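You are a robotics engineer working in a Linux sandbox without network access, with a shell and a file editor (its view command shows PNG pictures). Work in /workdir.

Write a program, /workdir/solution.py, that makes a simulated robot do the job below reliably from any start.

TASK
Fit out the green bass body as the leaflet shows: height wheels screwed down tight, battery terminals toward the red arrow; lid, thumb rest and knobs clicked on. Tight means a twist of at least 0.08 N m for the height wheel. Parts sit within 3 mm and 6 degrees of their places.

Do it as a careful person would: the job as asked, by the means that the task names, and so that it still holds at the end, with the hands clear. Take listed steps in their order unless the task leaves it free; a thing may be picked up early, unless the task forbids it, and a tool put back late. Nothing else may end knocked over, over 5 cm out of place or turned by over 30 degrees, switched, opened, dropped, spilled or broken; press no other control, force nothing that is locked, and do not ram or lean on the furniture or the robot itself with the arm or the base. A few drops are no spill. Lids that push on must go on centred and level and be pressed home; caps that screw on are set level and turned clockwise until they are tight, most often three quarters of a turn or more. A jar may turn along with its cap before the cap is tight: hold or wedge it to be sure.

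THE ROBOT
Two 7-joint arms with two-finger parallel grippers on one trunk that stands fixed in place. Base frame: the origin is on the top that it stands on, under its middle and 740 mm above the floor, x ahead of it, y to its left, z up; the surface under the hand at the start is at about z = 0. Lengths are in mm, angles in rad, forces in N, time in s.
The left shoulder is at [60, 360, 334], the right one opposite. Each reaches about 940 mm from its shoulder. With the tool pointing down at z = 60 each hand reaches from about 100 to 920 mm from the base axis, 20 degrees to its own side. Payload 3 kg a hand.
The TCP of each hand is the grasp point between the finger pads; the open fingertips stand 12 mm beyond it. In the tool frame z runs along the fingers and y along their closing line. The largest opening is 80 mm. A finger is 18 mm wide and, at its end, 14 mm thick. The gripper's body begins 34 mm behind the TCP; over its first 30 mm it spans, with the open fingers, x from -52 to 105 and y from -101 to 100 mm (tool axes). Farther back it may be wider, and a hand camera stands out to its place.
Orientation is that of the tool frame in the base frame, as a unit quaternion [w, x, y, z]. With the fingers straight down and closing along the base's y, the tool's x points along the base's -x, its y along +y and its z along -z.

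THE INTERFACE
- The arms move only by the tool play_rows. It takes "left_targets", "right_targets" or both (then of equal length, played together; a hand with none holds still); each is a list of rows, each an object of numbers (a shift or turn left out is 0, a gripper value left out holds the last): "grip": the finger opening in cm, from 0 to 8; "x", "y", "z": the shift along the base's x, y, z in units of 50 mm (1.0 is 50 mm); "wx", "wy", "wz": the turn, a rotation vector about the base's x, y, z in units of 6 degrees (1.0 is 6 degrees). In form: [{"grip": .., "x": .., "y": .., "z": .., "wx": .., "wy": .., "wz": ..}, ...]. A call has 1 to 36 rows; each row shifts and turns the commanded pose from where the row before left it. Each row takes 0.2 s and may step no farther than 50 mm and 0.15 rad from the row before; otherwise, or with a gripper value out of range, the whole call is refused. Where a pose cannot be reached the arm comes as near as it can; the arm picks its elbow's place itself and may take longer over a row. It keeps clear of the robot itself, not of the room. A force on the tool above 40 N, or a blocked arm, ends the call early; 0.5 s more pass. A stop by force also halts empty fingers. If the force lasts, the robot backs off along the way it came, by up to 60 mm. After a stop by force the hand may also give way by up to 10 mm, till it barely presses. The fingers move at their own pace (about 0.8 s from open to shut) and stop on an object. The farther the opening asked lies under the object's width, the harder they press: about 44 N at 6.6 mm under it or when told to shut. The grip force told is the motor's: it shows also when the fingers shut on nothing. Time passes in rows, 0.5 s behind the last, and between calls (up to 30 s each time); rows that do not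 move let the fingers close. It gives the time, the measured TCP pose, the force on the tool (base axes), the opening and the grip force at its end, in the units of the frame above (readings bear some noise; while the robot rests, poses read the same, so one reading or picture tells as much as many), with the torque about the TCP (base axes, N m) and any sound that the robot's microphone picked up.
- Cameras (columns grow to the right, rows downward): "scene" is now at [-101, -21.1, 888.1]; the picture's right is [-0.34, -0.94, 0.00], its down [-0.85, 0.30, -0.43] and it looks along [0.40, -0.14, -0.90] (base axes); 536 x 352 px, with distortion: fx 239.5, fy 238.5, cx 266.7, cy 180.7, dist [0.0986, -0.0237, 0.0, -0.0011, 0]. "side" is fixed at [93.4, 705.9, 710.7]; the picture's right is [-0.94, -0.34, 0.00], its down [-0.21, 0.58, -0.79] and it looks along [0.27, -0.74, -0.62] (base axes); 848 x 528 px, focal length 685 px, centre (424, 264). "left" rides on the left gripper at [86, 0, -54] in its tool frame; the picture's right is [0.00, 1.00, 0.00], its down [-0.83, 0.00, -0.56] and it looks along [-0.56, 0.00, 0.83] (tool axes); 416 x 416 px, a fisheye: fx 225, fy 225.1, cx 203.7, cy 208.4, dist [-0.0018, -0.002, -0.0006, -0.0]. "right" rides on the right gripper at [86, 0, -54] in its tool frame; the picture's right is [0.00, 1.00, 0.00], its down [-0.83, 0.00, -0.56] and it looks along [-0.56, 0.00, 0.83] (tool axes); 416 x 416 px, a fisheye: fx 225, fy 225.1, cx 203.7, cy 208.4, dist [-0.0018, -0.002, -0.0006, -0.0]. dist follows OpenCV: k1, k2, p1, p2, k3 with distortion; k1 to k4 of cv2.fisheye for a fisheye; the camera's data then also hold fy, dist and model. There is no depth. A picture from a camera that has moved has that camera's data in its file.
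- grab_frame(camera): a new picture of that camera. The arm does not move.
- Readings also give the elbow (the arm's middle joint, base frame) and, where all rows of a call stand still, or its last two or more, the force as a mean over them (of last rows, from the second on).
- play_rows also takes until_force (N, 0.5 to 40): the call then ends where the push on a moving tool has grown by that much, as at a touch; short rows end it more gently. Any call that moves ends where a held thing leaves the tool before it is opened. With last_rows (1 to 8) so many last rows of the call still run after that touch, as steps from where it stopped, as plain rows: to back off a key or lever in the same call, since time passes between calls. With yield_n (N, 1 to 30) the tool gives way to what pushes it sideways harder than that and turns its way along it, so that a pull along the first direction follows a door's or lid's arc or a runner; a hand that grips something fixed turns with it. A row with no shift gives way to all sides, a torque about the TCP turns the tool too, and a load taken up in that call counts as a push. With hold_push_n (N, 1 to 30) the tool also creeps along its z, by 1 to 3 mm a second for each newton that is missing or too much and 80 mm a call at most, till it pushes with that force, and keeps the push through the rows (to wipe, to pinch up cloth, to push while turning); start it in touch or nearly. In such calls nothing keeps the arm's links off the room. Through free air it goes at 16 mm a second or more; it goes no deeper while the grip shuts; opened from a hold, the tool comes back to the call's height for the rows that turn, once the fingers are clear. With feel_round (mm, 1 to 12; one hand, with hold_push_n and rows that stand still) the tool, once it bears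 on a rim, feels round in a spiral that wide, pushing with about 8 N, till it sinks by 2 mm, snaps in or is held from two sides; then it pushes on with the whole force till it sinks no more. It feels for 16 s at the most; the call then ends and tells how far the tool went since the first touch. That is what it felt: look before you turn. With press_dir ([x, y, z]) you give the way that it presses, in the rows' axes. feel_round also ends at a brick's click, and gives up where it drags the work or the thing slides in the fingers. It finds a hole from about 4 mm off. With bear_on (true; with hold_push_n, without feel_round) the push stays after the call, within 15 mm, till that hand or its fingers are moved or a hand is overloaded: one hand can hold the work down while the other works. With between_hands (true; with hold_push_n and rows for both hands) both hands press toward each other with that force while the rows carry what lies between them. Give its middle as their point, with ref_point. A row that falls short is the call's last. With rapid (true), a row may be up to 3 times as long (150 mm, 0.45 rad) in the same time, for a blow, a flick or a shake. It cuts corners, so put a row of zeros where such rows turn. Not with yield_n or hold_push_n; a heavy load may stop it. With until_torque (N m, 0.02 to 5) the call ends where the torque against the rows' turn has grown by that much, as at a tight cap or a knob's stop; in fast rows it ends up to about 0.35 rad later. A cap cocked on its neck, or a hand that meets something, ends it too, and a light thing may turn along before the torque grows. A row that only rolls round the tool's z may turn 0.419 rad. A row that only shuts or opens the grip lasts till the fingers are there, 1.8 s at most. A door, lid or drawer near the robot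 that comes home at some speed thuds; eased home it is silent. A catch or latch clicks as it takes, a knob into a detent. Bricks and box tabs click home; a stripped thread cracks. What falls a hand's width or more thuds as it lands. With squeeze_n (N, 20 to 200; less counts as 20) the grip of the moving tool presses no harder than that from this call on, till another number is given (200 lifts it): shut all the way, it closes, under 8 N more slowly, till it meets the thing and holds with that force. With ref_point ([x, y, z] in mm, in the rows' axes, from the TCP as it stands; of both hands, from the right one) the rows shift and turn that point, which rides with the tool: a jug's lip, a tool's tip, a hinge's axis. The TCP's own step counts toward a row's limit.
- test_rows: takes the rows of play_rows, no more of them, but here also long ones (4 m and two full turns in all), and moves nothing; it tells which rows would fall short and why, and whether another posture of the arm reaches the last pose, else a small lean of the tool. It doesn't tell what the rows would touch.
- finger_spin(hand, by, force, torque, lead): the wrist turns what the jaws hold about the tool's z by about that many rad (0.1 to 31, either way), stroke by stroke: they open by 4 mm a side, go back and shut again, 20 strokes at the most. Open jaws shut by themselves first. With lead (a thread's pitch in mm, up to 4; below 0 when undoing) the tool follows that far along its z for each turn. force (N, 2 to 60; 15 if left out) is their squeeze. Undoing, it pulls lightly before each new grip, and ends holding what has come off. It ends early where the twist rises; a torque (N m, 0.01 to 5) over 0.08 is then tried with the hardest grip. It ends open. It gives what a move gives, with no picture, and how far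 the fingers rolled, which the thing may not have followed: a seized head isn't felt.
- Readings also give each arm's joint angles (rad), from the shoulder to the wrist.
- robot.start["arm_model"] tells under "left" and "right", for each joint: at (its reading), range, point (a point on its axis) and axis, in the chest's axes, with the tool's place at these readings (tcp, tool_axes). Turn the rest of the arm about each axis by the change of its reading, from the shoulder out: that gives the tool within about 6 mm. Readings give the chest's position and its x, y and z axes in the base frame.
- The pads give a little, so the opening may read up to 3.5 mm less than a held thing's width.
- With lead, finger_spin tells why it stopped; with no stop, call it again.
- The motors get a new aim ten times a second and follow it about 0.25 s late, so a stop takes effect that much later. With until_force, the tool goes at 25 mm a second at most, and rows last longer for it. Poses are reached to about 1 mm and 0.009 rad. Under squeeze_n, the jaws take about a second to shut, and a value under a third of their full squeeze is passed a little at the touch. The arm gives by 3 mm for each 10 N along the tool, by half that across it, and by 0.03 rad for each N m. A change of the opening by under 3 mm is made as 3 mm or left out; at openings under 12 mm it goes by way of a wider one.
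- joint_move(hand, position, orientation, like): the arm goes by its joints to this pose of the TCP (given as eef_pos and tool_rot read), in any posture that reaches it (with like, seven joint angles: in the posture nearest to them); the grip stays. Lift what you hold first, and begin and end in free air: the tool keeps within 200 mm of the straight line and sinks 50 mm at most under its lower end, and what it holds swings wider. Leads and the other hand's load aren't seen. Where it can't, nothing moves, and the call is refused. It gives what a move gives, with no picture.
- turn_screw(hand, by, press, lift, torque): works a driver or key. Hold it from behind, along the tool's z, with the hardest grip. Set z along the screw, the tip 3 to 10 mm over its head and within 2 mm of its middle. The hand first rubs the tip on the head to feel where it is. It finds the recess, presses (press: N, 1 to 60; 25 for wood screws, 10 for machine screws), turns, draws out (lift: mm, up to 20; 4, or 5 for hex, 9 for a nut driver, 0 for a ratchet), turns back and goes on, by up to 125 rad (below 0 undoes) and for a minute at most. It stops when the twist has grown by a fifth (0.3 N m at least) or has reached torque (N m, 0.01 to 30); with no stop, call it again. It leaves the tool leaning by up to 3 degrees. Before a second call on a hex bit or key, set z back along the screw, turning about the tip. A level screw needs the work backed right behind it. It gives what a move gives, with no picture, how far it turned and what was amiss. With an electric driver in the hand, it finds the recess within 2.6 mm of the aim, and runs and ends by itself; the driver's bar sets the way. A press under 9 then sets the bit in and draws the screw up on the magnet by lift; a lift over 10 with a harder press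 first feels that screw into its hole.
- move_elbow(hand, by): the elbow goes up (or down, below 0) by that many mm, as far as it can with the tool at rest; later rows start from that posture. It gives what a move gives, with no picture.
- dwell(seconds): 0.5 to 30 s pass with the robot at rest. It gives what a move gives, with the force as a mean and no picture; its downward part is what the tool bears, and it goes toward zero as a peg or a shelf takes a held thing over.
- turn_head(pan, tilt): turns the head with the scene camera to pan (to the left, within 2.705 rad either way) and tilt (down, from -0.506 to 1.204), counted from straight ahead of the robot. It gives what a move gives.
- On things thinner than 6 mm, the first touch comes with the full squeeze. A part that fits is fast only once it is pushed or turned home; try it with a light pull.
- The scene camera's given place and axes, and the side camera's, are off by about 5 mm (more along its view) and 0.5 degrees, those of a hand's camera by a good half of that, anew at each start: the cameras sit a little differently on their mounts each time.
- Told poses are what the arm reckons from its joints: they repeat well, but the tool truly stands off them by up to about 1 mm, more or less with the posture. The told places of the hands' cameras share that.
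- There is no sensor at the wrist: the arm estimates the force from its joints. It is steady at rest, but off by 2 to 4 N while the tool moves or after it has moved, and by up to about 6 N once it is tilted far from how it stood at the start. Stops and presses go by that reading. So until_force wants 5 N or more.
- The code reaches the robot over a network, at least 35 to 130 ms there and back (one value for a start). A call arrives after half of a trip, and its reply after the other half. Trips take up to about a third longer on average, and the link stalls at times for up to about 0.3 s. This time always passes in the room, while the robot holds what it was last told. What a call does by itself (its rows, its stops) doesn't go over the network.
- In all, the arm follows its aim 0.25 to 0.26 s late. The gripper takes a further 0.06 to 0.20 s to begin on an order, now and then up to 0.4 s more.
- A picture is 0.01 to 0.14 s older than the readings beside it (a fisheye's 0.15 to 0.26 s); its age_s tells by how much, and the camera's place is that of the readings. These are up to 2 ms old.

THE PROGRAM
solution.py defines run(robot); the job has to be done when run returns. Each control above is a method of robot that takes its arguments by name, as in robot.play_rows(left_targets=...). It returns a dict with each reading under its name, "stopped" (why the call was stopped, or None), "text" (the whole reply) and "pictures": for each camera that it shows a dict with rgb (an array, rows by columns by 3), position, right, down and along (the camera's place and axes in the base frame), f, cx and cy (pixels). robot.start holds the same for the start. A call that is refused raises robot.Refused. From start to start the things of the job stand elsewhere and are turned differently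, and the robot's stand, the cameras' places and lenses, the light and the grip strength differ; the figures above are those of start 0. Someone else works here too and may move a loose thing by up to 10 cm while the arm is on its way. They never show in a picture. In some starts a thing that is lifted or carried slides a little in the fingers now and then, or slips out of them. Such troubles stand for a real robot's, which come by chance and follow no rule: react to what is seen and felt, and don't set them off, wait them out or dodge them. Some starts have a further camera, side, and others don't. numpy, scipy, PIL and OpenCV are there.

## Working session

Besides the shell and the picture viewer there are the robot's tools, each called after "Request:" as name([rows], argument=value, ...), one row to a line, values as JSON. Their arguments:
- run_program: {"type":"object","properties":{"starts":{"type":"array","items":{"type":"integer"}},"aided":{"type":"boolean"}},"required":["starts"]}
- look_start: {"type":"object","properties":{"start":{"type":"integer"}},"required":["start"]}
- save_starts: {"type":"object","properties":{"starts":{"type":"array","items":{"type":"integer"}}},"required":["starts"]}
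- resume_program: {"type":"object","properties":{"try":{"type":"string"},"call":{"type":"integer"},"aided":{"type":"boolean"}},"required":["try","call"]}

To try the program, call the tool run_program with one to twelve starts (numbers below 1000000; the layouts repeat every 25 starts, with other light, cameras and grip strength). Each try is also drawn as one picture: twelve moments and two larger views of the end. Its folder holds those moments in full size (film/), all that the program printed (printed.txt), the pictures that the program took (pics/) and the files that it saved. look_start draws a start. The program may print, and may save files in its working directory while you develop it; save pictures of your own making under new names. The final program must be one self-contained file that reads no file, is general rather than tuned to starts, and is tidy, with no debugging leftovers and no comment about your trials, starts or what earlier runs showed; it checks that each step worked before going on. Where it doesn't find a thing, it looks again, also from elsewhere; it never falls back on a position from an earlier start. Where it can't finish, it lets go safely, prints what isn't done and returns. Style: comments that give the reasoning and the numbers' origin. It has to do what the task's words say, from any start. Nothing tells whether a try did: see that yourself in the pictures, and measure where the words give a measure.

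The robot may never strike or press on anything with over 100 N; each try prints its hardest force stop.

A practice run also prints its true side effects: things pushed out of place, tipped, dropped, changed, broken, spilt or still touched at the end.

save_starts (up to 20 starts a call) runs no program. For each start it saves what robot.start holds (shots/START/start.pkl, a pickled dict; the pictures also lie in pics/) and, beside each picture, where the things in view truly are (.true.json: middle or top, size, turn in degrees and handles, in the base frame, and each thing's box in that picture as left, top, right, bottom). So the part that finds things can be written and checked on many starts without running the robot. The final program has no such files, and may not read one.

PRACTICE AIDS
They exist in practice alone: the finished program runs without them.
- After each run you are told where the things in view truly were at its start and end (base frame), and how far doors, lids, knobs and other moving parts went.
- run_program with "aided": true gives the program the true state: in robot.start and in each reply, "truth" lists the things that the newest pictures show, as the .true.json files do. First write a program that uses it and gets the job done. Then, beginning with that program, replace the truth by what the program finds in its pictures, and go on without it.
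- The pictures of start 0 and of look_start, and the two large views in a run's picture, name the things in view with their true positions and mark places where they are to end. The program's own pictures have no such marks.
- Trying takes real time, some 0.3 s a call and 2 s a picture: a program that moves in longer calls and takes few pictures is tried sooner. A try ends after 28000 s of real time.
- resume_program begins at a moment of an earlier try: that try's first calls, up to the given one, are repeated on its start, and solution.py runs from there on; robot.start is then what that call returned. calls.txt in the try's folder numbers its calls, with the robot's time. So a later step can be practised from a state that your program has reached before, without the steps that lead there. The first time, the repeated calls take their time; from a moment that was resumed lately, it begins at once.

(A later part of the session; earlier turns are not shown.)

Request:
run_program(starts=[509,510,511,512,514,516,517,518,519,520,523,524])

```text
start 509: the program ran to its end; ended at 1381 s after 867 calls; force stops 0; side effects: none; picture: runs/038_start509/film.png
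truly, at the start (base frame, mm): pickup pad middle [242.0, -304.0, 6.0], turned -142.0 degrees; soapbar pickup middle [529.0, -219.0, 10.0], turned -96.0 degrees; pickup pad middle [397.0, -320.0, 6.0], turned -63.0 degrees; soapbar pickup middle [654.0, -238.0, 10.0], turned 163.0 degrees; bridge bar middle [482.0, 525.0, 6.0], turned -162.0 degrees; saddle middle [204.0, 374.0, 8.0], turned -167.0 degrees; saddle middle [364.0, 480.0, 8.0], turned 139.0 degrees; saddle middle [574.0, 316.0, 8.0], turned 115.0 degrees; saddle middle [570.0, 372.0, 8.0], turned -132.0 degrees; tailpiece middle [649.0, 429.0, 7.0], turned -121.0 degrees; nine-volt battery middle [101.0, -11.0, 9.0], turned -24.0 degrees; height wheel middle [246.0, 499.0, 4.0], turned 127.0 degrees; height wheel middle [431.0, 352.0, 4.0], turned 89.0 degrees; battery lid middle [146.0, -102.0, 7.0], turned -46.0 degrees; wooden thumb rest middle [487.0, 366.0, 8.0], turned -78.0 degrees; black knurled knob middle [360.0, 365.0, 9.0], turned 96.0 degrees
truly, at the end (base frame, mm): pickup pad middle [375.0, 25.0, 32.0], turned -90.0 degrees; soapbar pickup middle [374.0, 128.0, 47.0], turned -90.0 degrees; pickup pad middle [375.0, 127.0, 32.0], turned -90.0 degrees; soapbar pickup middle [374.0, 25.0, 47.0], turned -90.0 degrees; bridge bar middle [374.0, 196.0, 59.0], turned 90.0 degrees; saddle middle [402.0, 196.0, 67.0], turned 91.0 degrees; saddle middle [345.0, 196.0, 67.0], turned 90.0 degrees; saddle middle [383.0, 196.0, 67.0], turned 91.0 degrees; saddle middle [365.0, 196.0, 67.0], turned -90.0 degrees; tailpiece middle [374.0, 253.0, 52.0], turned -90.0 degrees; nine-volt battery middle [479.0, 182.0, 35.0], turned -90.0 degrees; height wheel middle [328.0, 197.0, 49.0], turned 158.0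 degrees; height wheel middle [420.0, 197.0, 49.0], turned 89.0 degrees; battery lid middle [478.0, 180.0, 51.0], turned 90.0 degrees; wooden thumb rest middle [452.0, 75.0, 53.0], turned -90.0 degrees; black knurled knob middle [276.0, 233.0, 56.0], turned 95.0 degrees
chrome knob: joint_move was refused: it found no way there; nothing moved

start 510: the program ran to its end; ended at 1387 s after 871 calls; force stops 0; side effects: none; picture: runs/038_start510/film.png
truly, at the start (base frame, mm): pickup pad middle [141.0, -568.0, 6.0], turned 155.0 degrees; soapbar pickup middle [335.0, -616.0, 10.0], turned 116.0 degrees; pickup pad middle [375.0, -535.0, 6.0], turned -100.0 degrees; soapbar pickup middle [221.0, -458.0, 10.0], turned -114.0 degrees; bridge bar middle [632.0, 257.0, 6.0], turned -23.0 degrees; saddle middle [175.0, 280.0, 8.0], turned -14.0 degrees; saddle middle [555.0, 205.0, 8.0], turned 120.0 degrees; saddle middle [183.0, 235.0, 8.0], turned -4.0 degrees; saddle middle [596.0, 88.0, 8.0], turned -136.0 degrees; tailpiece middle [376.0, 302.0, 7.0], turned -163.0 degrees; nine-volt battery middle [49.0, -216.0, 9.0], turned -78.0 degrees; height wheel middle [221.0, 166.0, 4.0], turned -87.0 degrees; height wheel middle [439.0, 110.0, 4.0], turned 25.0 degrees; battery lid middle [235.0, -585.0, 7.0], turned 93.0 degrees; wooden thumb rest middle [136.0, 143.0, 8.0], turned -168.0 degrees; black knurled knob middle [457.0, 170.0, 9.0], turned -165.0 degrees
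truly, at the end (base frame, mm): pickup pad middle [324.0, -226.0, 32.0], turned -89.0 degrees; soapbar pickup middle [325.0, -123.0, 47.0], turned 90.0 degrees; pickup pad middle [325.0, -123.0, 32.0], turned -89.0 degrees; soapbar pickup middle [324.0, -225.0, 47.0], turned -90.0 degrees; bridge bar middle [323.0, -53.0, 59.0], turned -90.0 degrees; saddle middle [333.0, -53.0, 67.0], turned -89.0 degrees; saddle middle [295.0, -54.0, 67.0], turned 90.0 degrees; saddle middle [314.0, -53.0, 67.0], turned -90.0 degrees; saddle middle [352.0, -53.0, 67.0], turned -90.0 degrees; tailpiece middle [323.0, 3.0, 52.0], turned 90.0 degrees; nine-volt battery middle [428.0, -69.0, 35.0], turned -89.0 degrees; height wheel middle [278.0, -53.0, 49.0], turned -117.0 degrees; height wheel middle [370.0, -53.0, 49.0], turned -5.0 degrees; battery lid middle [428.0, -70.0, 51.0], turned -90.0 degrees; wooden thumb rest middle [402.0, -175.0, 53.0], turned 90.0 degrees; black knurled knob middle [226.0, -17.0, 56.0], turned -165.0 degrees
battery: joint_move was refused: it found no way there; nothing moved

start 511: the program ran to its end; ended at 1458 s after 882 calls; force stops 0; side effects: none; picture: runs/038_start511/film.png
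truly, at the start (base frame, mm): pickup pad middle [437.0, -494.0, 6.0], turned -81.0 degrees; soapbar pickup middle [401.0, -411.0, 10.0], turned -96.0 degrees; pickup pad middle [196.0, -437.0, 6.0], turned -98.0 degrees; soapbar pickup middle [558.0, -551.0, 10.0], turned -142.0 degrees; bridge bar middle [403.0, 241.0, 6.0], turned 163.0 degrees; saddle middle [465.0, 114.0, 8.0], turned -49.0 degrees; saddle middle [267.0, 309.0, 8.0], turned 169.0 degrees; saddle middle [560.0, 117.0, 8.0], turned 148.0 degrees; saddle middle [613.0, 151.0, 8.0], turned -59.0 degrees; tailpiece middle [352.0, 365.0, 7.0], turned -97.0 degrees; nine-volt battery middle [345.0, -580.0, 9.0], turned 51.0 degrees; height wheel middle [243.0, 201.0, 4.0], turned 20.0 degrees; height wheel middle [307.0, 235.0, 4.0], turned -63.0 degrees; battery lid middle [422.0, -574.0, 7.0], turned 49.0 degrees; wooden thumb rest middle [189.0, 238.0, 8.0], turned 62.0 degrees; black knurled knob middle [469.0, 217.0, 9.0], turned -9.0 degrees
truly, at the end (base frame, mm): pickup pad middle [276.0, -73.0, 32.0], turned 90.0 degrees; soapbar pickup middle [275.0, -73.0, 47.0], turned 90.0 degrees; pickup pad middle [274.0, -174.0, 32.0], turned -90.0 degrees; soapbar pickup middle [274.0, -175.0, 47.0], turned 90.0 degrees; bridge bar middle [275.0, -3.0, 59.0], turned 90.0 degrees; saddle middle [284.0, -4.0, 67.0], turned 90.0 degrees; saddle middle [247.0, -3.0, 67.0], turned 90.0 degrees; saddle middle [265.0, -4.0, 67.0], turned -91.0 degrees; saddle middle [304.0, -3.0, 67.0], turned -90.0 degrees; tailpiece middle [274.0, 53.0, 52.0], turned 90.0 degrees; nine-volt battery middle [379.0, -20.0, 35.0], turned -90.0 degrees; height wheel middle [228.0, -3.0, 49.0], turned 60.0 degrees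; height wheel middle [320.0, -3.0, 49.0], turned -123.0 degrees; battery lid middle [378.0, -20.0, 51.0], turned 90.0 degrees; wooden thumb rest middle [353.0, -125.0, 53.0], turned 90.0 degrees; black knurled knob middle [176.0, 33.0, 56.0], turned -72.0 degrees

start 512: the program ran to its end; ended at 1216 s after 784 calls; force stops 0; side effects: none; picture: runs/038_start512/film.png
truly, at the start (base frame, mm): pickup pad middle [610.0, -351.0, 6.0], turned 156.0 degrees; soapbar pickup middle [500.0, -409.0, 10.0], turned 159.0 degrees; pickup pad middle [361.0, -434.0, 6.0], turned -77.0 degrees; soapbar pickup middle [582.0, -520.0, 10.0], turned 131.0 degrees; bridge bar middle [352.0, 384.0, 6.0], turned 66.0 degrees; saddle middle [159.0, 89.0, 8.0], turned 128.0 degrees; saddle middle [575.0, 257.0, 8.0], turned 168.0 degrees; saddle middle [626.0, 183.0, 8.0], turned -76.0 degrees; saddle middle [131.0, 185.0, 8.0], turned 57.0 degrees; tailpiece middle [453.0, 295.0, 7.0], turned -2.0 degrees; nine-volt battery middle [371.0, -504.0, 9.0], turned 90.0 degrees; height wheel middle [361.0, 213.0, 4.0], turned -52.0 degrees; height wheel middle [284.0, 219.0, 4.0], turned 83.0 degrees; battery lid middle [251.0, -470.0, 7.0], turned 2.0 degrees; wooden thumb rest middle [509.0, 239.0, 8.0], turned -109.0 degrees; black knurled knob middle [640.0, 387.0, 9.0], turned -62.0 degrees
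truly, at the end (base frame, mm): pickup pad middle [375.0, -124.0, 32.0], turned -90.0 degrees; soapbar pickup middle [374.0, -23.0, 47.0], turned -90.0 degrees; pickup pad middle [374.0, -22.0, 32.0], turned -90.0 degrees; soapbar pickup middle [375.0, -125.0, 47.0], turned -90.0 degrees; bridge bar middle [374.0, 47.0, 59.0], turned 90.0 degrees; saddle middle [365.0, 47.0, 67.0], turned 90.0 degrees; saddle middle [346.0, 47.0, 67.0], turned 90.0 degrees; saddle middle [403.0, 47.0, 67.0], turned -90.0 degrees; saddle middle [384.0, 47.0, 67.0], turned 90.0 degrees; tailpiece middle [374.0, 103.0, 52.0], turned -89.0 degrees; nine-volt battery middle [478.0, 30.0, 35.0], turned -90.0 degrees; height wheel middle [420.0, 47.0, 49.0], turned -82.0 degrees; height wheel middle [328.0, 47.0, 49.0], turned 52.0 degrees; battery lid middle [478.0, 31.0, 51.0], turned 90.0 degrees; wooden thumb rest middle [453.0, -75.0, 53.0], turned 90.0 degrees; black knurled knob middle [276.0, 83.0, 56.0], turned -53.0 degrees
bridge: the bridge slipped out of the left hand
saddle: the saddle is no longer where it was

start 514: the program ran to its end; ended at 1228 s after 717 calls; force stops 0; side effects: none; picture: runs/038_start514/film.png
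truly, at the start (base frame, mm): pickup pad middle [255.0, -471.0, 6.0], turned -122.0 degrees; soapbar pickup middle [479.0, -413.0, 10.0], turned -121.0 degrees; pickup pad middle [368.0, -473.0, 6.0], turned -118.0 degrees; soapbar pickup middle [498.0, -608.0, 10.0], turned -140.0 degrees; bridge bar middle [519.0, 192.0, 6.0], turned -80.0 degrees; saddle middle [273.0, 145.0, 8.0], turned 145.0 degrees; saddle middle [415.0, 242.0, 8.0], turned 2.0 degrees; saddle middle [565.0, 123.0, 8.0], turned -127.0 degrees; saddle middle [633.0, 218.0, 8.0], turned 92.0 degrees; tailpiece middle [242.0, 329.0, 7.0], turned 96.0 degrees; nine-volt battery middle [615.0, -437.0, 9.0], turned 93.0 degrees; height wheel middle [210.0, 175.0, 4.0], turned -39.0 degrees; height wheel middle [415.0, 175.0, 4.0], turned -130.0 degrees; battery lid middle [271.0, -574.0, 7.0], turned -59.0 degrees; wooden thumb rest middle [547.0, 300.0, 8.0], turned 24.0 degrees; black knurled knob middle [333.0, 338.0, 9.0], turned 97.0 degrees
truly, at the end (base frame, mm): pickup pad middle [375.0, -174.0, 32.0], turned -90.0 degrees; soapbar pickup middle [375.0, -175.0, 47.0], turned -90.0 degrees; pickup pad middle [374.0, -72.0, 32.0], turned -90.0 degrees; soapbar pickup middle [374.0, -73.0, 47.0], turned -90.0 degrees; bridge bar middle [374.0, -2.0, 59.0], turned -90.0 degrees; saddle middle [384.0, -3.0, 67.0], turned 90.0 degrees; saddle middle [346.0, -2.0, 67.0], turned -90.0 degrees; saddle middle [403.0, -3.0, 67.0], turned -90.0 degrees; saddle middle [365.0, -2.0, 67.0], turned 90.0 degrees; tailpiece middle [375.0, 53.0, 52.0], turned 90.0 degrees; nine-volt battery middle [478.0, -19.0, 35.0], turned -89.0 degrees; height wheel middle [328.0, -3.0, 49.0], turned -70.0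 degrees; height wheel middle [420.0, -2.0, 49.0], turned -160.0 degrees; battery lid middle [478.0, -19.0, 51.0], turned 90.0 degrees; wooden thumb rest middle [453.0, -124.0, 53.0], turned 90.0 degrees; black knurled knob middle [254.0, -10.0, 56.0], turned 157.0 degrees

start 516: the program ran to its end; ended at 1253 s after 775 calls; force stops 0; side effects: none; picture: runs/038_start516/film.png
truly, at the start (base frame, mm): pickup pad middle [544.0, -554.0, 6.0], turned -115.0 degrees; soapbar pickup middle [525.0, -452.0, 10.0], turned 15.0 degrees; pickup pad middle [386.0, -521.0, 6.0], turned -126.0 degrees; soapbar pickup middle [393.0, -623.0, 10.0], turned 178.0 degrees; bridge bar middle [622.0, 276.0, 6.0], turned -110.0 degrees; saddle middle [636.0, 345.0, 8.0], turned 163.0 degrees; saddle middle [345.0, 151.0, 8.0], turned 7.0 degrees; saddle middle [215.0, 278.0, 8.0], turned 77.0 degrees; saddle middle [333.0, 328.0, 8.0], turned -115.0 degrees; tailpiece middle [405.0, 259.0, 7.0], turned -27.0 degrees; nine-volt battery middle [331.0, -422.0, 9.0], turned -152.0 degrees; height wheel middle [646.0, 166.0, 4.0], turned 31.0 degrees; height wheel middle [166.0, 206.0, 4.0], turned -55.0 degrees; battery lid middle [192.0, -587.0, 7.0], turned -152.0 degrees; wooden thumb rest middle [166.0, 127.0, 8.0], turned 131.0 degrees; black knurled knob middle [536.0, 252.0, 9.0], turned 121.0 degrees
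truly, at the end (base frame, mm): pickup pad middle [374.0, -74.0, 32.0], turned -91.0 degrees; soapbar pickup middle [375.0, -73.0, 47.0], turned 90.0 degrees; pickup pad middle [376.0, -175.0, 32.0], turned -91.0 degrees; soapbar pickup middle [375.0, -175.0, 47.0], turned -90.0 degrees; bridge bar middle [375.0, -3.0, 59.0], turned -90.0 degrees; saddle middle [347.0, -3.0, 67.0], turned 90.0 degrees; saddle middle [366.0, -4.0, 67.0], turned -90.0 degrees; saddle middle [404.0, -4.0, 67.0], turned 90.0 degrees; saddle middle [385.0, -4.0, 67.0], turned 90.0 degrees; tailpiece middle [375.0, 53.0, 52.0], turned -90.0 degrees; nine-volt battery middle [479.0, -20.0, 35.0], turned -90.0 degrees; height wheel middle [329.0, -3.0, 49.0], turned 16.0 degrees; height wheel middle [421.0, -3.0, 49.0], turned -55.0 degrees; battery lid middle [479.0, -20.0, 51.0], turned -90.0 degrees; wooden thumb rest middle [453.0, -125.0, 53.0], turned 90.0 degrees; black knurled knob middle [277.0, 33.0, 56.0], turned 92.0 degrees
saddle: the saddle slipped out of the left hand

start 517: the program ran to its end; ended at 1459 s after 901 calls; force stops 0; side effects: none; picture: runs/038_start517/film.png
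truly, at the start (base frame, mm): pickup pad middle [299.0, -317.0, 6.0], turned -74.0 degrees; soapbar pickup middle [318.0, -494.0, 10.0], turned 65.0 degrees; pickup pad middle [380.0, -401.0, 6.0], turned -99.0 degrees; soapbar pickup middle [485.0, -414.0, 10.0], turned 166.0 degrees; bridge bar middle [209.0, 261.0, 6.0], turned 124.0 degrees; saddle middle [409.0, 411.0, 8.0], turned 45.0 degrees; saddle middle [344.0, 356.0, 8.0], turned -49.0 degrees; saddle middle [332.0, 277.0, 8.0], turned -170.0 degrees; saddle middle [598.0, 233.0, 8.0], turned 112.0 degrees; tailpiece middle [393.0, 304.0, 7.0], turned 15.0 degrees; nine-volt battery middle [265.0, -390.0, 9.0], turned -25.0 degrees; height wheel middle [204.0, 345.0, 4.0], turned 87.0 degrees; height wheel middle [503.0, 281.0, 4.0], turned -158.0 degrees; battery lid middle [171.0, -420.0, 7.0], turned 121.0 degrees; wooden thumb rest middle [281.0, 436.0, 8.0], turned -71.0 degrees; black knurled knob middle [554.0, 299.0, 9.0], turned 102.0 degrees
truly, at the end (base frame, mm): pickup pad middle [376.0, -74.0, 32.0], turned 91.0 degrees; soapbar pickup middle [375.0, -74.0, 47.0], turned 90.0 degrees; pickup pad middle [375.0, 28.0, 32.0], turned -90.0 degrees; soapbar pickup middle [375.0, 28.0, 47.0], turned -90.0 degrees; bridge bar middle [374.0, 97.0, 59.0], turned 90.0 degrees; saddle middle [346.0, 97.0, 67.0], turned -90.0 degrees; saddle middle [384.0, 97.0, 67.0], turned 90.0 degrees; saddle middle [364.0, 97.0, 67.0], turned 90.0 degrees; saddle middle [403.0, 98.0, 67.0], turned 90.0 degrees; tailpiece middle [375.0, 154.0, 52.0], turned 90.0 degrees; nine-volt battery middle [479.0, 80.0, 35.0], turned -90.0 degrees; height wheel middle [329.0, 97.0, 49.0], turned -3.0 degrees; height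 wheel middle [421.0, 98.0, 49.0], turned 172.0 degrees; battery lid middle [479.0, 81.0, 51.0], turned -90.0 degrees; wooden thumb rest middle [453.0, -24.0, 53.0], turned 90.0 degrees; black knurled knob middle [276.0, 133.0, 56.0], turned 41.0 degrees
battery: no clear way for the left arm
battery: joint_move was refused: it found no way there; nothing moved

start 518: the program ran to its end; ended at 1394 s after 877 calls; force stops 0; side effects: none; picture: runs/038_start518/film.png
truly, at the start (base frame, mm): pickup pad middle [639.0, -283.0, 6.0], turned -109.0 degrees; soapbar pickup middle [510.0, -393.0, 10.0], turned -56.0 degrees; pickup pad middle [338.0, -410.0, 6.0], turned -101.0 degrees; soapbar pickup middle [152.0, -441.0, 10.0], turned 87.0 degrees; bridge bar middle [505.0, 248.0, 6.0], turned 113.0 degrees; saddle middle [175.0, 112.0, 8.0], turned 165.0 degrees; saddle middle [269.0, 231.0, 8.0], turned -129.0 degrees; saddle middle [321.0, 284.0, 8.0], turned -178.0 degrees; saddle middle [382.0, 344.0, 8.0], turned 21.0 degrees; tailpiece middle [621.0, 354.0, 7.0], turned -119.0 degrees; nine-volt battery middle [122.0, -252.0, 9.0], turned 51.0 degrees; height wheel middle [446.0, 386.0, 4.0], turned 129.0 degrees; height wheel middle [112.0, 236.0, 4.0], turned -10.0 degrees; battery lid middle [474.0, -494.0, 7.0], turned -165.0 degrees; wooden thumb rest middle [427.0, 464.0, 8.0], turned 153.0 degrees; black knurled knob middle [413.0, 289.0, 9.0], turned -88.0 degrees
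truly, at the end (base frame, mm): soapbar pickup middle [375.0, 27.0, 47.0], turned -90.0 degrees; pickup pad middle [375.0, 27.0, 32.0], turned 90.0 degrees; soapbar pickup middle [375.0, -75.0, 47.0], turned 90.0 degrees; bridge bar middle [374.0, 97.0, 59.0], turned 90.0 degrees; saddle middle [403.0, 97.0, 67.0], turned -91.0 degrees; saddle middle [364.0, 97.0, 67.0], turned -90.0 degrees; saddle middle [383.0, 97.0, 67.0], turned 89.0 degrees; saddle middle [345.0, 97.0, 67.0], turned -90.0 degrees; tailpiece middle [375.0, 153.0, 52.0], turned -90.0 degrees; nine-volt battery middle [478.0, 79.0, 35.0], turned -90.0 degrees; height wheel middle [421.0, 97.0, 49.0], turned 108.0 degrees; height wheel middle [329.0, 97.0, 49.0], turned -63.0 degrees; battery lid middle [479.0, 80.0, 51.0], turned -90.0 degrees; wooden thumb rest middle [453.0, -25.0, 53.0], turned 90.0 degrees; black knurled knob middle [276.0, 133.0, 56.0], turned -120.0 degrees; black knurled knob middle [255.0, 90.0, 56.0], turned -47.0 degrees
height wheel: the height wheel slipped out of the left hand

start 519: the program ran to its end; ended at 1470 s after 881 calls; force stops 0; side effects: none; picture: runs/038_start519/film.png
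truly, at the start (base frame, mm): pickup pad middle [191.0, -270.0, 6.0], turned 21.0 degrees; soapbar pickup middle [606.0, -400.0, 10.0], turned -99.0 degrees; pickup pad middle [370.0, -290.0, 6.0], turned -95.0 degrees; soapbar pickup middle [370.0, -354.0, 10.0], turned 86.0 degrees; bridge bar middle [387.0, 382.0, 6.0], turned -121.0 degrees; saddle middle [340.0, 577.0, 8.0], turned -154.0 degrees; saddle middle [556.0, 566.0, 8.0], turned -155.0 degrees; saddle middle [535.0, 425.0, 8.0], turned 38.0 degrees; saddle middle [507.0, 364.0, 8.0], turned -79.0 degrees; tailpiece middle [637.0, 363.0, 7.0], turned -158.0 degrees; nine-volt battery middle [114.0, -236.0, 9.0], turned -11.0 degrees; height wheel middle [136.0, 209.0, 4.0], turned 63.0 degrees; height wheel middle [487.0, 526.0, 4.0], turned -40.0 degrees; battery lid middle [262.0, -386.0, 7.0], turned -21.0 degrees; wooden thumb rest middle [363.0, 507.0, 8.0], turned -172.0 degrees; black knurled knob middle [125.0, 254.0, 9.0], turned -153.0 degrees
truly, at the end (base frame, mm): pickup pad middle [374.0, 26.0, 32.0], turned 90.0 degrees; soapbar pickup middle [375.0, 128.0, 47.0], turned -90.0 degrees; pickup pad middle [374.0, 128.0, 32.0], turned -90.0 degrees; soapbar pickup middle [374.0, 26.0, 47.0], turned 90.0 degrees; bridge bar middle [373.0, 197.0, 59.0], turned -90.0 degrees; saddle middle [364.0, 198.0, 67.0], turned 90.0 degrees; saddle middle [383.0, 198.0, 67.0], turned 90.0 degrees; saddle middle [402.0, 198.0, 67.0], turned 90.0 degrees; saddle middle [345.0, 197.0, 67.0], turned -90.0 degrees; tailpiece middle [374.0, 254.0, 52.0], turned -89.0 degrees; nine-volt battery middle [478.0, 182.0, 35.0], turned -90.0 degrees; height wheel middle [328.0, 197.0, 49.0], turned -87.0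 degrees; height wheel middle [420.0, 198.0, 49.0], turned -100.0 degrees; battery lid middle [478.0, 181.0, 51.0], turned 90.0 degrees; wooden thumb rest middle [452.0, 76.0, 53.0], turned 90.0 degrees; black knurled knob middle [254.0, 190.0, 56.0], turned 179.0 degrees
lid: joint_move was refused: it found no way there; nothing moved
black knob: the left arm can't get down to the black knob that way

start 520: the program ran to its end; ended at 1305 s after 823 calls; force stops 0; side effects: none; picture: runs/038_start520/film.png
truly, at the start (base frame, mm): pickup pad middle [375.0, -259.0, 6.0], turned -82.0 degrees; soapbar pickup middle [583.0, -428.0, 10.0], turned -56.0 degrees; pickup pad middle [359.0, -377.0, 6.0], turned -106.0 degrees; soapbar pickup middle [457.0, -286.0, 10.0], turned -3.0 degrees; bridge bar middle [586.0, 431.0, 6.0], turned -31.0 degrees; saddle middle [132.0, 253.0, 8.0], turned 162.0 degrees; saddle middle [416.0, 390.0, 8.0], turned 162.0 degrees; saddle middle [369.0, 426.0, 8.0], turned -56.0 degrees; saddle middle [464.0, 484.0, 8.0], turned -148.0 degrees; tailpiece middle [392.0, 345.0, 7.0], turned -103.0 degrees; nine-volt battery middle [272.0, -301.0, 9.0], turned -65.0 degrees; height wheel middle [175.0, 212.0, 4.0], turned -177.0 degrees; height wheel middle [307.0, 340.0, 4.0], turned 61.0 degrees; battery lid middle [165.0, -287.0, 7.0], turned -96.0 degrees; wooden thumb rest middle [296.0, 408.0, 8.0], turned 108.0 degrees; black knurled knob middle [684.0, 273.0, 9.0], turned -100.0 degrees
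truly, at the end (base frame, mm): pickup pad middle [375.0, -25.0, 32.0], turned -90.0 degrees; soapbar pickup middle [374.0, -25.0, 47.0], turned -89.0 degrees; pickup pad middle [374.0, 77.0, 32.0], turned -89.0 degrees; soapbar pickup middle [374.0, 77.0, 47.0], turned 90.0 degrees; bridge bar middle [374.0, 146.0, 59.0], turned -90.0 degrees; saddle middle [402.0, 146.0, 67.0], turned 90.0 degrees; saddle middle [346.0, 146.0, 67.0], turned 90.0 degrees; saddle middle [365.0, 146.0, 67.0], turned -90.0 degrees; saddle middle [383.0, 146.0, 67.0], turned 90.0 degrees; tailpiece middle [373.0, 203.0, 52.0], turned -90.0 degrees; nine-volt battery middle [479.0, 130.0, 35.0], turned -90.0 degrees; height wheel middle [328.0, 147.0, 49.0], turned 152.0 degrees; height wheel middle [420.0, 147.0, 49.0], turned 61.0 degrees; battery lid middle [478.0, 130.0, 51.0], turned -90.0 degrees; wooden thumb rest middle [452.0, 25.0, 53.0], turned -90.0 degrees; black knurled knob middle [254.0, 139.0, 56.0], turned -160.0 degrees
saddle: the saddle slipped out of the left hand

start 523: the program ran to its end; ended at 1381 s after 834 calls; force stops 0; side effects: none; picture: runs/038_start523/film.png
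truly, at the start (base frame, mm): pickup pad middle [657.0, -441.0, 6.0], turned 70.0 degrees; soapbar pickup middle [334.0, -454.0, 10.0], turned -79.0 degrees; pickup pad middle [411.0, -514.0, 6.0], turned -90.0 degrees; soapbar pickup middle [590.0, -640.0, 10.0], turned 119.0 degrees; bridge bar middle [455.0, 335.0, 6.0], turned 91.0 degrees; saddle middle [676.0, 66.0, 8.0], turned -53.0 degrees; saddle middle [432.0, 132.0, 8.0], turned -11.0 degrees; saddle middle [585.0, 93.0, 8.0], turned -147.0 degrees; saddle middle [155.0, 101.0, 8.0], turned -102.0 degrees; tailpiece middle [329.0, 346.0, 7.0], turned -116.0 degrees; nine-volt battery middle [473.0, -654.0, 9.0], turned -50.0 degrees; height wheel middle [367.0, 143.0, 4.0], turned 89.0 degrees; height wheel middle [371.0, 275.0, 4.0], turned -18.0 degrees; battery lid middle [214.0, -484.0, 7.0], turned -14.0 degrees; wooden thumb rest middle [492.0, 123.0, 8.0], turned 47.0 degrees; black knurled knob middle [524.0, 245.0, 9.0], turned 125.0 degrees
truly, at the end (base frame, mm): pickup pad middle [374.0, -224.0, 32.0], turned 90.0 degrees; soapbar pickup middle [375.0, -224.0, 47.0], turned -90.0 degrees; pickup pad middle [375.0, -123.0, 32.0], turned -90.0 degrees; soapbar pickup middle [375.0, -123.0, 47.0], turned 90.0 degrees; bridge bar middle [375.0, -53.0, 59.0], turned 90.0 degrees; saddle middle [403.0, -53.0, 67.0], turned -90.0 degrees; saddle middle [347.0, -53.0, 67.0], turned -90.0 degrees; saddle middle [384.0, -53.0, 67.0], turned -90.0 degrees; saddle middle [365.0, -53.0, 67.0], turned -89.0 degrees; tailpiece middle [374.0, 4.0, 52.0], turned -90.0 degrees; nine-volt battery middle [479.0, -69.0, 35.0], turned -90.0 degrees; height wheel middle [420.0, -52.0, 49.0], turned 60.0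 degrees; height wheel middle [328.0, -53.0, 49.0], turned -79.0 degrees; battery lid middle [478.0, -69.0, 51.0], turned 90.0 degrees; wooden thumb rest middle [452.0, -174.0, 53.0], turned 90.0 degrees; black knurled knob middle [276.0, -17.0, 56.0], turned 96.0 degrees

start 524: the program ran to its end; ended at 1224 s after 762 calls; force stops 0; side effects: none; picture: runs/038_start524/film.png
truly, at the start (base frame, mm): pickup pad middle [376.0, -260.0, 6.0], turned -94.0 degrees; soapbar pickup middle [524.0, -294.0, 10.0], turned 172.0 degrees; pickup pad middle [378.0, -374.0, 6.0], turned -82.0 degrees; soapbar pickup middle [620.0, -286.0, 10.0], turned 113.0 degrees; bridge bar middle [409.0, 330.0, 6.0], turned -112.0 degrees; saddle middle [639.0, 359.0, 8.0], turned -2.0 degrees; saddle middle [292.0, 386.0, 8.0], turned 144.0 degrees; saddle middle [466.0, 420.0, 8.0], turned -172.0 degrees; saddle middle [254.0, 465.0, 8.0], turned 93.0 degrees; tailpiece middle [601.0, 405.0, 7.0], turned -179.0 degrees; nine-volt battery middle [242.0, -308.0, 9.0], turned 142.0 degrees; height wheel middle [282.0, 299.0, 4.0], turned -44.0 degrees; height wheel middle [504.0, 540.0, 4.0], turned 162.0 degrees; battery lid middle [118.0, -129.0, 7.0], turned 83.0 degrees; wooden thumb rest middle [296.0, 545.0, 8.0], turned -172.0 degrees; black knurled knob middle [591.0, 281.0, 9.0], turned 166.0 degrees
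truly, at the end (base frame, mm): pickup pad middle [375.0, -25.0, 32.0], turned -90.0 degrees; soapbar pickup middle [374.0, 78.0, 47.0], turned -90.0 degrees; pickup pad middle [374.0, 77.0, 32.0], turned -90.0 degrees; soapbar pickup middle [375.0, -24.0, 47.0], turned 90.0 degrees; bridge bar middle [375.0, 147.0, 59.0], turned -90.0 degrees; saddle middle [403.0, 147.0, 67.0], turned -90.0 degrees; saddle middle [366.0, 147.0, 67.0], turned -90.0 degrees; saddle middle [347.0, 147.0, 67.0], turned 90.0 degrees; saddle middle [385.0, 147.0, 67.0], turned -90.0 degrees; tailpiece middle [375.0, 203.0, 52.0], turned -90.0 degrees; nine-volt battery middle [478.0, 131.0, 35.0], turned -90.0 degrees; height wheel middle [329.0, 147.0, 49.0], turned -104.0 degrees; height wheel middle [421.0, 147.0, 49.0], turned 103.0 degrees; battery lid middle [479.0, 130.0, 51.0], turned -90.0 degrees; wooden thumb rest middle [453.0, 25.0, 53.0], turned 90.0 degrees; black knurled knob middle [255.0, 140.0, 56.0], turned 106.0 degrees
pad: the pad slipped out of the right hand
```

```bash
cd /workdir; cmp /workdir/solution.py /tmp/final_038.py && echo same; ls runs | grep '^038'; wc -l solution.py; cat /tmp/endview.py
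```

```text
same
038_start509
038_start510
038_start511
038_start512
038_start514
038_start516
038_start517
038_start518
038_start519
038_start520
038_start523
038_start524
2486 solution.py
import sys, glob, re, numpy as np, cv2
rows=[]
for d in sys.argv[1:]:
    f=sorted(glob.glob(d+'/film/*.png'))[-1]; im=cv2.imread(f)
    b,g,r=[im[...,k].astype(float) for k in range(3)]
    m=((g-r)>0.18*g)&(g>b)&(g>40); m[:, :im.shape[1]//3]=False
    m=cv2.morphologyEx(m.astype(np.uint8),cv2.MORPH_CLOSE,np.ones((5,5),np.uint8))
    n,l,st,c=cv2.connectedComponentsWithStats(m); k=1+st[1:,4].argmax(); x,y=c[k].astype(int)
    crop=cv2.resize(im[max(y-50,0):y+50,max(x-65,0):x+65],(520,400),interpolation=cv2.INTER_CUBIC)
    cv2.putText(crop,d.split('_')[-1],(4,18),0,0.6,(0,255,255),2)
    pics=sorted([p for p in glob.glob(d+'/pics/*.png') if 'left' in p or 'right' in p],key=lambda p:int(re.findall(r'(\d+)_',p.split('/')[-1])[0]))
    rows.append(np.hstack([crop,cv2.resize(cv2.imread(pics[-1]),(400,400))]))
if len(rows)%2: rows.append(0*rows[0])
cv2.imwrite('/tmp/end.png',np.vstack([np.hstack(rows[i:i+2]) for i in range(0,len(rows),2)]))
```

```bash
cd /workdir; python3 /tmp/endview.py runs/038_start509 runs/038_start510 runs/038_start511 runs/038_start512 runs/038_start514 runs/038_start516 && cp /tmp/end.png /tmp/end_a.png; python3 /tmp/endview.py runs/038_start517 runs/038_start518 runs/038_start519 runs/038_start520 runs/038_start523 runs/038_start524 && cp /tmp/end.png /tmp/end_b.png; ls runs/038_start509; for d in runs/038_*; do echo "== $d"; cat $d/printed.txt | head -30; done
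```

```text
calls.txt
film
film.png
pics
printed.txt
solution.py
== runs/038_start509
chrome knob: joint_move was refused: it found no way there; nothing moved
== runs/038_start510
battery: joint_move was refused: it found no way there; nothing moved
== runs/038_start511
== runs/038_start512
bridge: the bridge slipped out of the left hand
saddle: the saddle is no longer where it was
== runs/038_start514
== runs/038_start516
saddle: the saddle slipped out of the left hand
== runs/038_start517
battery: no clear way for the left arm
battery: joint_move was refused: it found no way there; nothing moved
== runs/038_start518
height wheel: the height wheel slipped out of the left hand
== runs/038_start519
lid: joint_move was refused: it found no way there; nothing moved
black knob: the left arm can't get down to the black knob that way
== runs/038_start520
saddle: the saddle slipped out of the left hand
== runs/038_start523
== runs/038_start524
pad: the pad slipped out of the right hand
```

View /tmp/end_a.png

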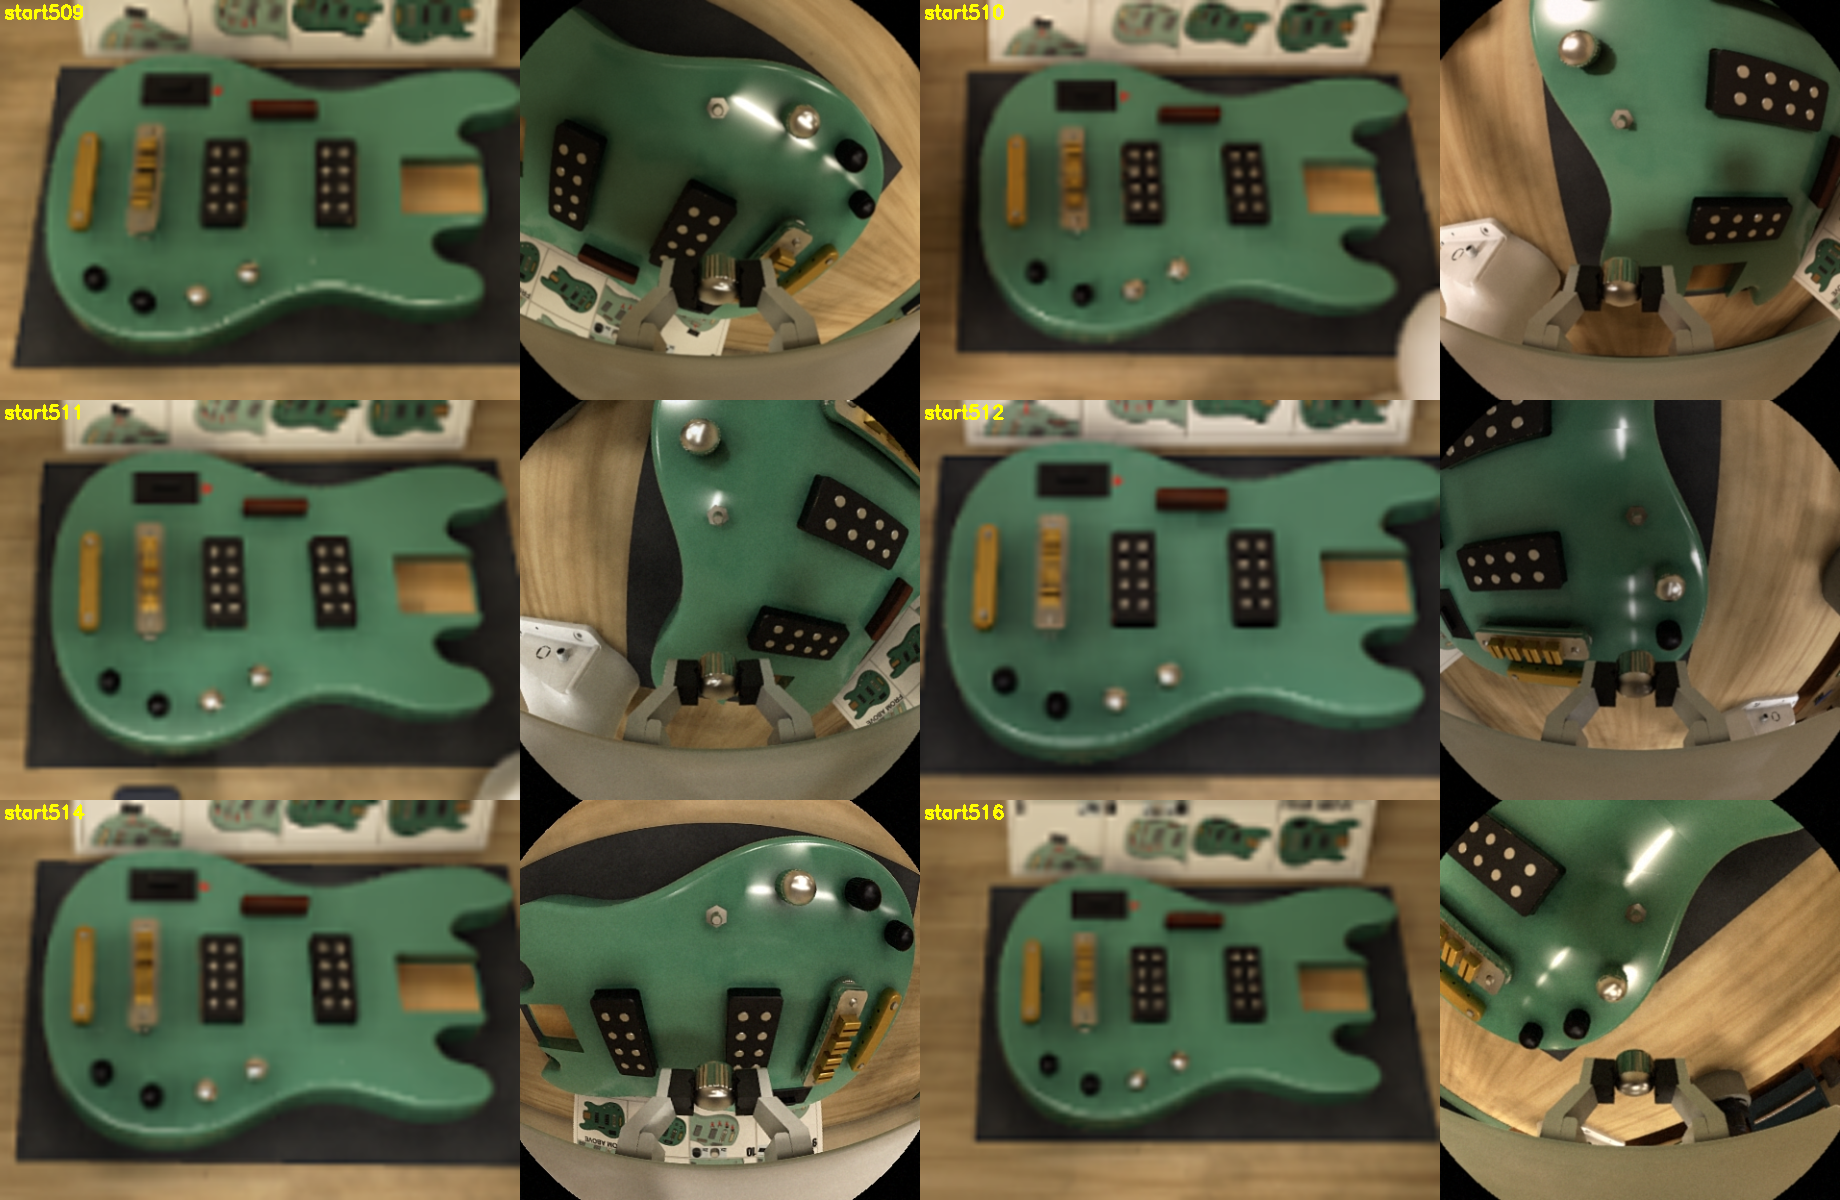

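View /tmp/end_b.png

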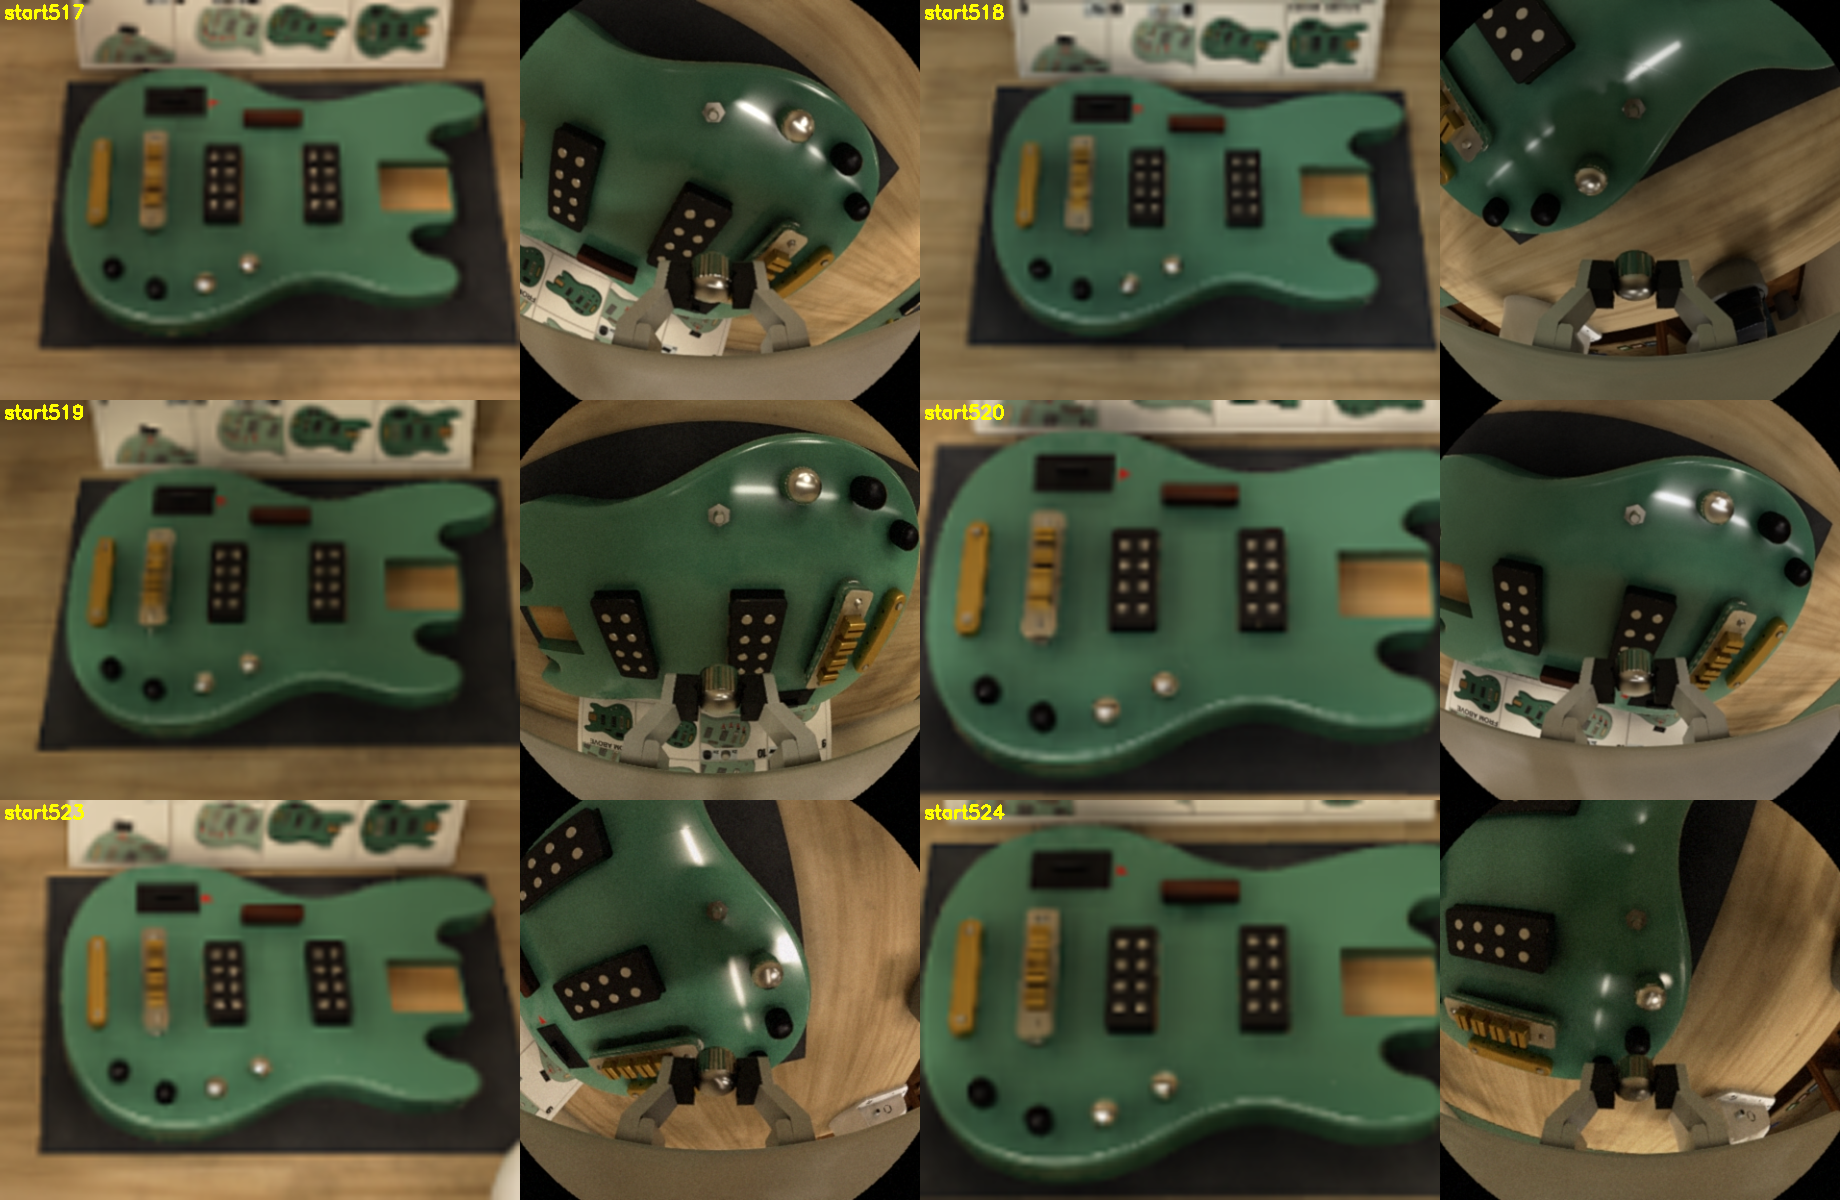

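```bash
cd /workdir; python3 -m py_compile solution.py && echo compiles; cmp solution.py runs/038_start509/solution.py && echo "same as run 038"; grep -nEi 'open\(|imread|imwrite|pickle|truth|np\.load|np\.save|\btrial|debug|TODO|start [0-9]|run [0-9]' solution.py | head -20; grep -nE '^(import|from) ' solution.py; sed -n 1,40p solution.py
```

```text
compiles
same as run 038
1953:        self.todo = list(SEATS)
1971:                if seat not in self.todo:
1991:        self.todo.remove(seat)
2155:        seat_cost = self.seat_cost(next(seat for seat in self.todo if seat.kind is thing.kind.upright))
2228:        if self.todo and not self.loose(self.todo[0].kind):
2230:            if not self.loose(self.todo[0].kind):
2231:                self.take_up(self.todo[0].kind, self.room.body[:3, 3])
2243:        for seat in self.todo:
2256:        for seat in self.todo if thing.fell else ():
2402:                self.todo.insert(0, seat)
2481:        while job.todo:
2482:            job.fit(job.todo[0])
2484:        print(f"Stopped: {why}. Not fitted: " + ", ".join(seat.kind.name for seat in job.todo))
14:from copy import copy
15:from functools import cached_property
16:from itertools import islice, product
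18:import cv2
19:import numpy as np
20:from scipy import fft
21:from scipy.sparse.csgraph import dijkstra
22:from scipy.spatial.distance import cdist
23:from scipy.spatial.transform import Rotation
"""Fits out the bass body in the leaflet's order: foam pads, pickups, height wheels, bridge, saddles,
thumb rest and tailpiece, battery, lid, knobs.

1. The head's camera finds the body. Each hand's camera is then calibrated on the body's cavities and
   pins, and looks over its half of the bench for the parts, which are told by their edges and colours.
2. Each part is looked at again from close by and gripped. One that no upright hand gets round is
   first lifted or dragged into the open.
3. Over its seat, a picture trues up the body's place. The part is felt into the seat, and then
   pressed till it snaps, spun till it is tight, or looked at once more.
4. A part that has been moved or has slipped is looked for, righted if need be, and taken again.

Lengths are in mm, forces in N, headings in degrees and joint angles in rad. Poses are 4 x 4 frames.
"""
from copy import copy
from functools import cached_property
from itertools import islice, product

import cv2
import numpy as np
from scipy import fft
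from scipy.sparse.csgraph import dijkstra
from scipy.spatial.distance import cdist
from scipy.spatial.transform import Rotation

HANDS = ("left", "right")
OTHER = {"left": "right", "right": "left"}
UP = np.array([0.0, 0.0, 1.0])


class Trouble(Exception):
    """A step did not work out; the text says which and how."""


class NoWay(Trouble):
    """An arm can't get to a pose; nothing has been touched."""


class Hopeless(Exception):
    """All that could be tried has been."""
```

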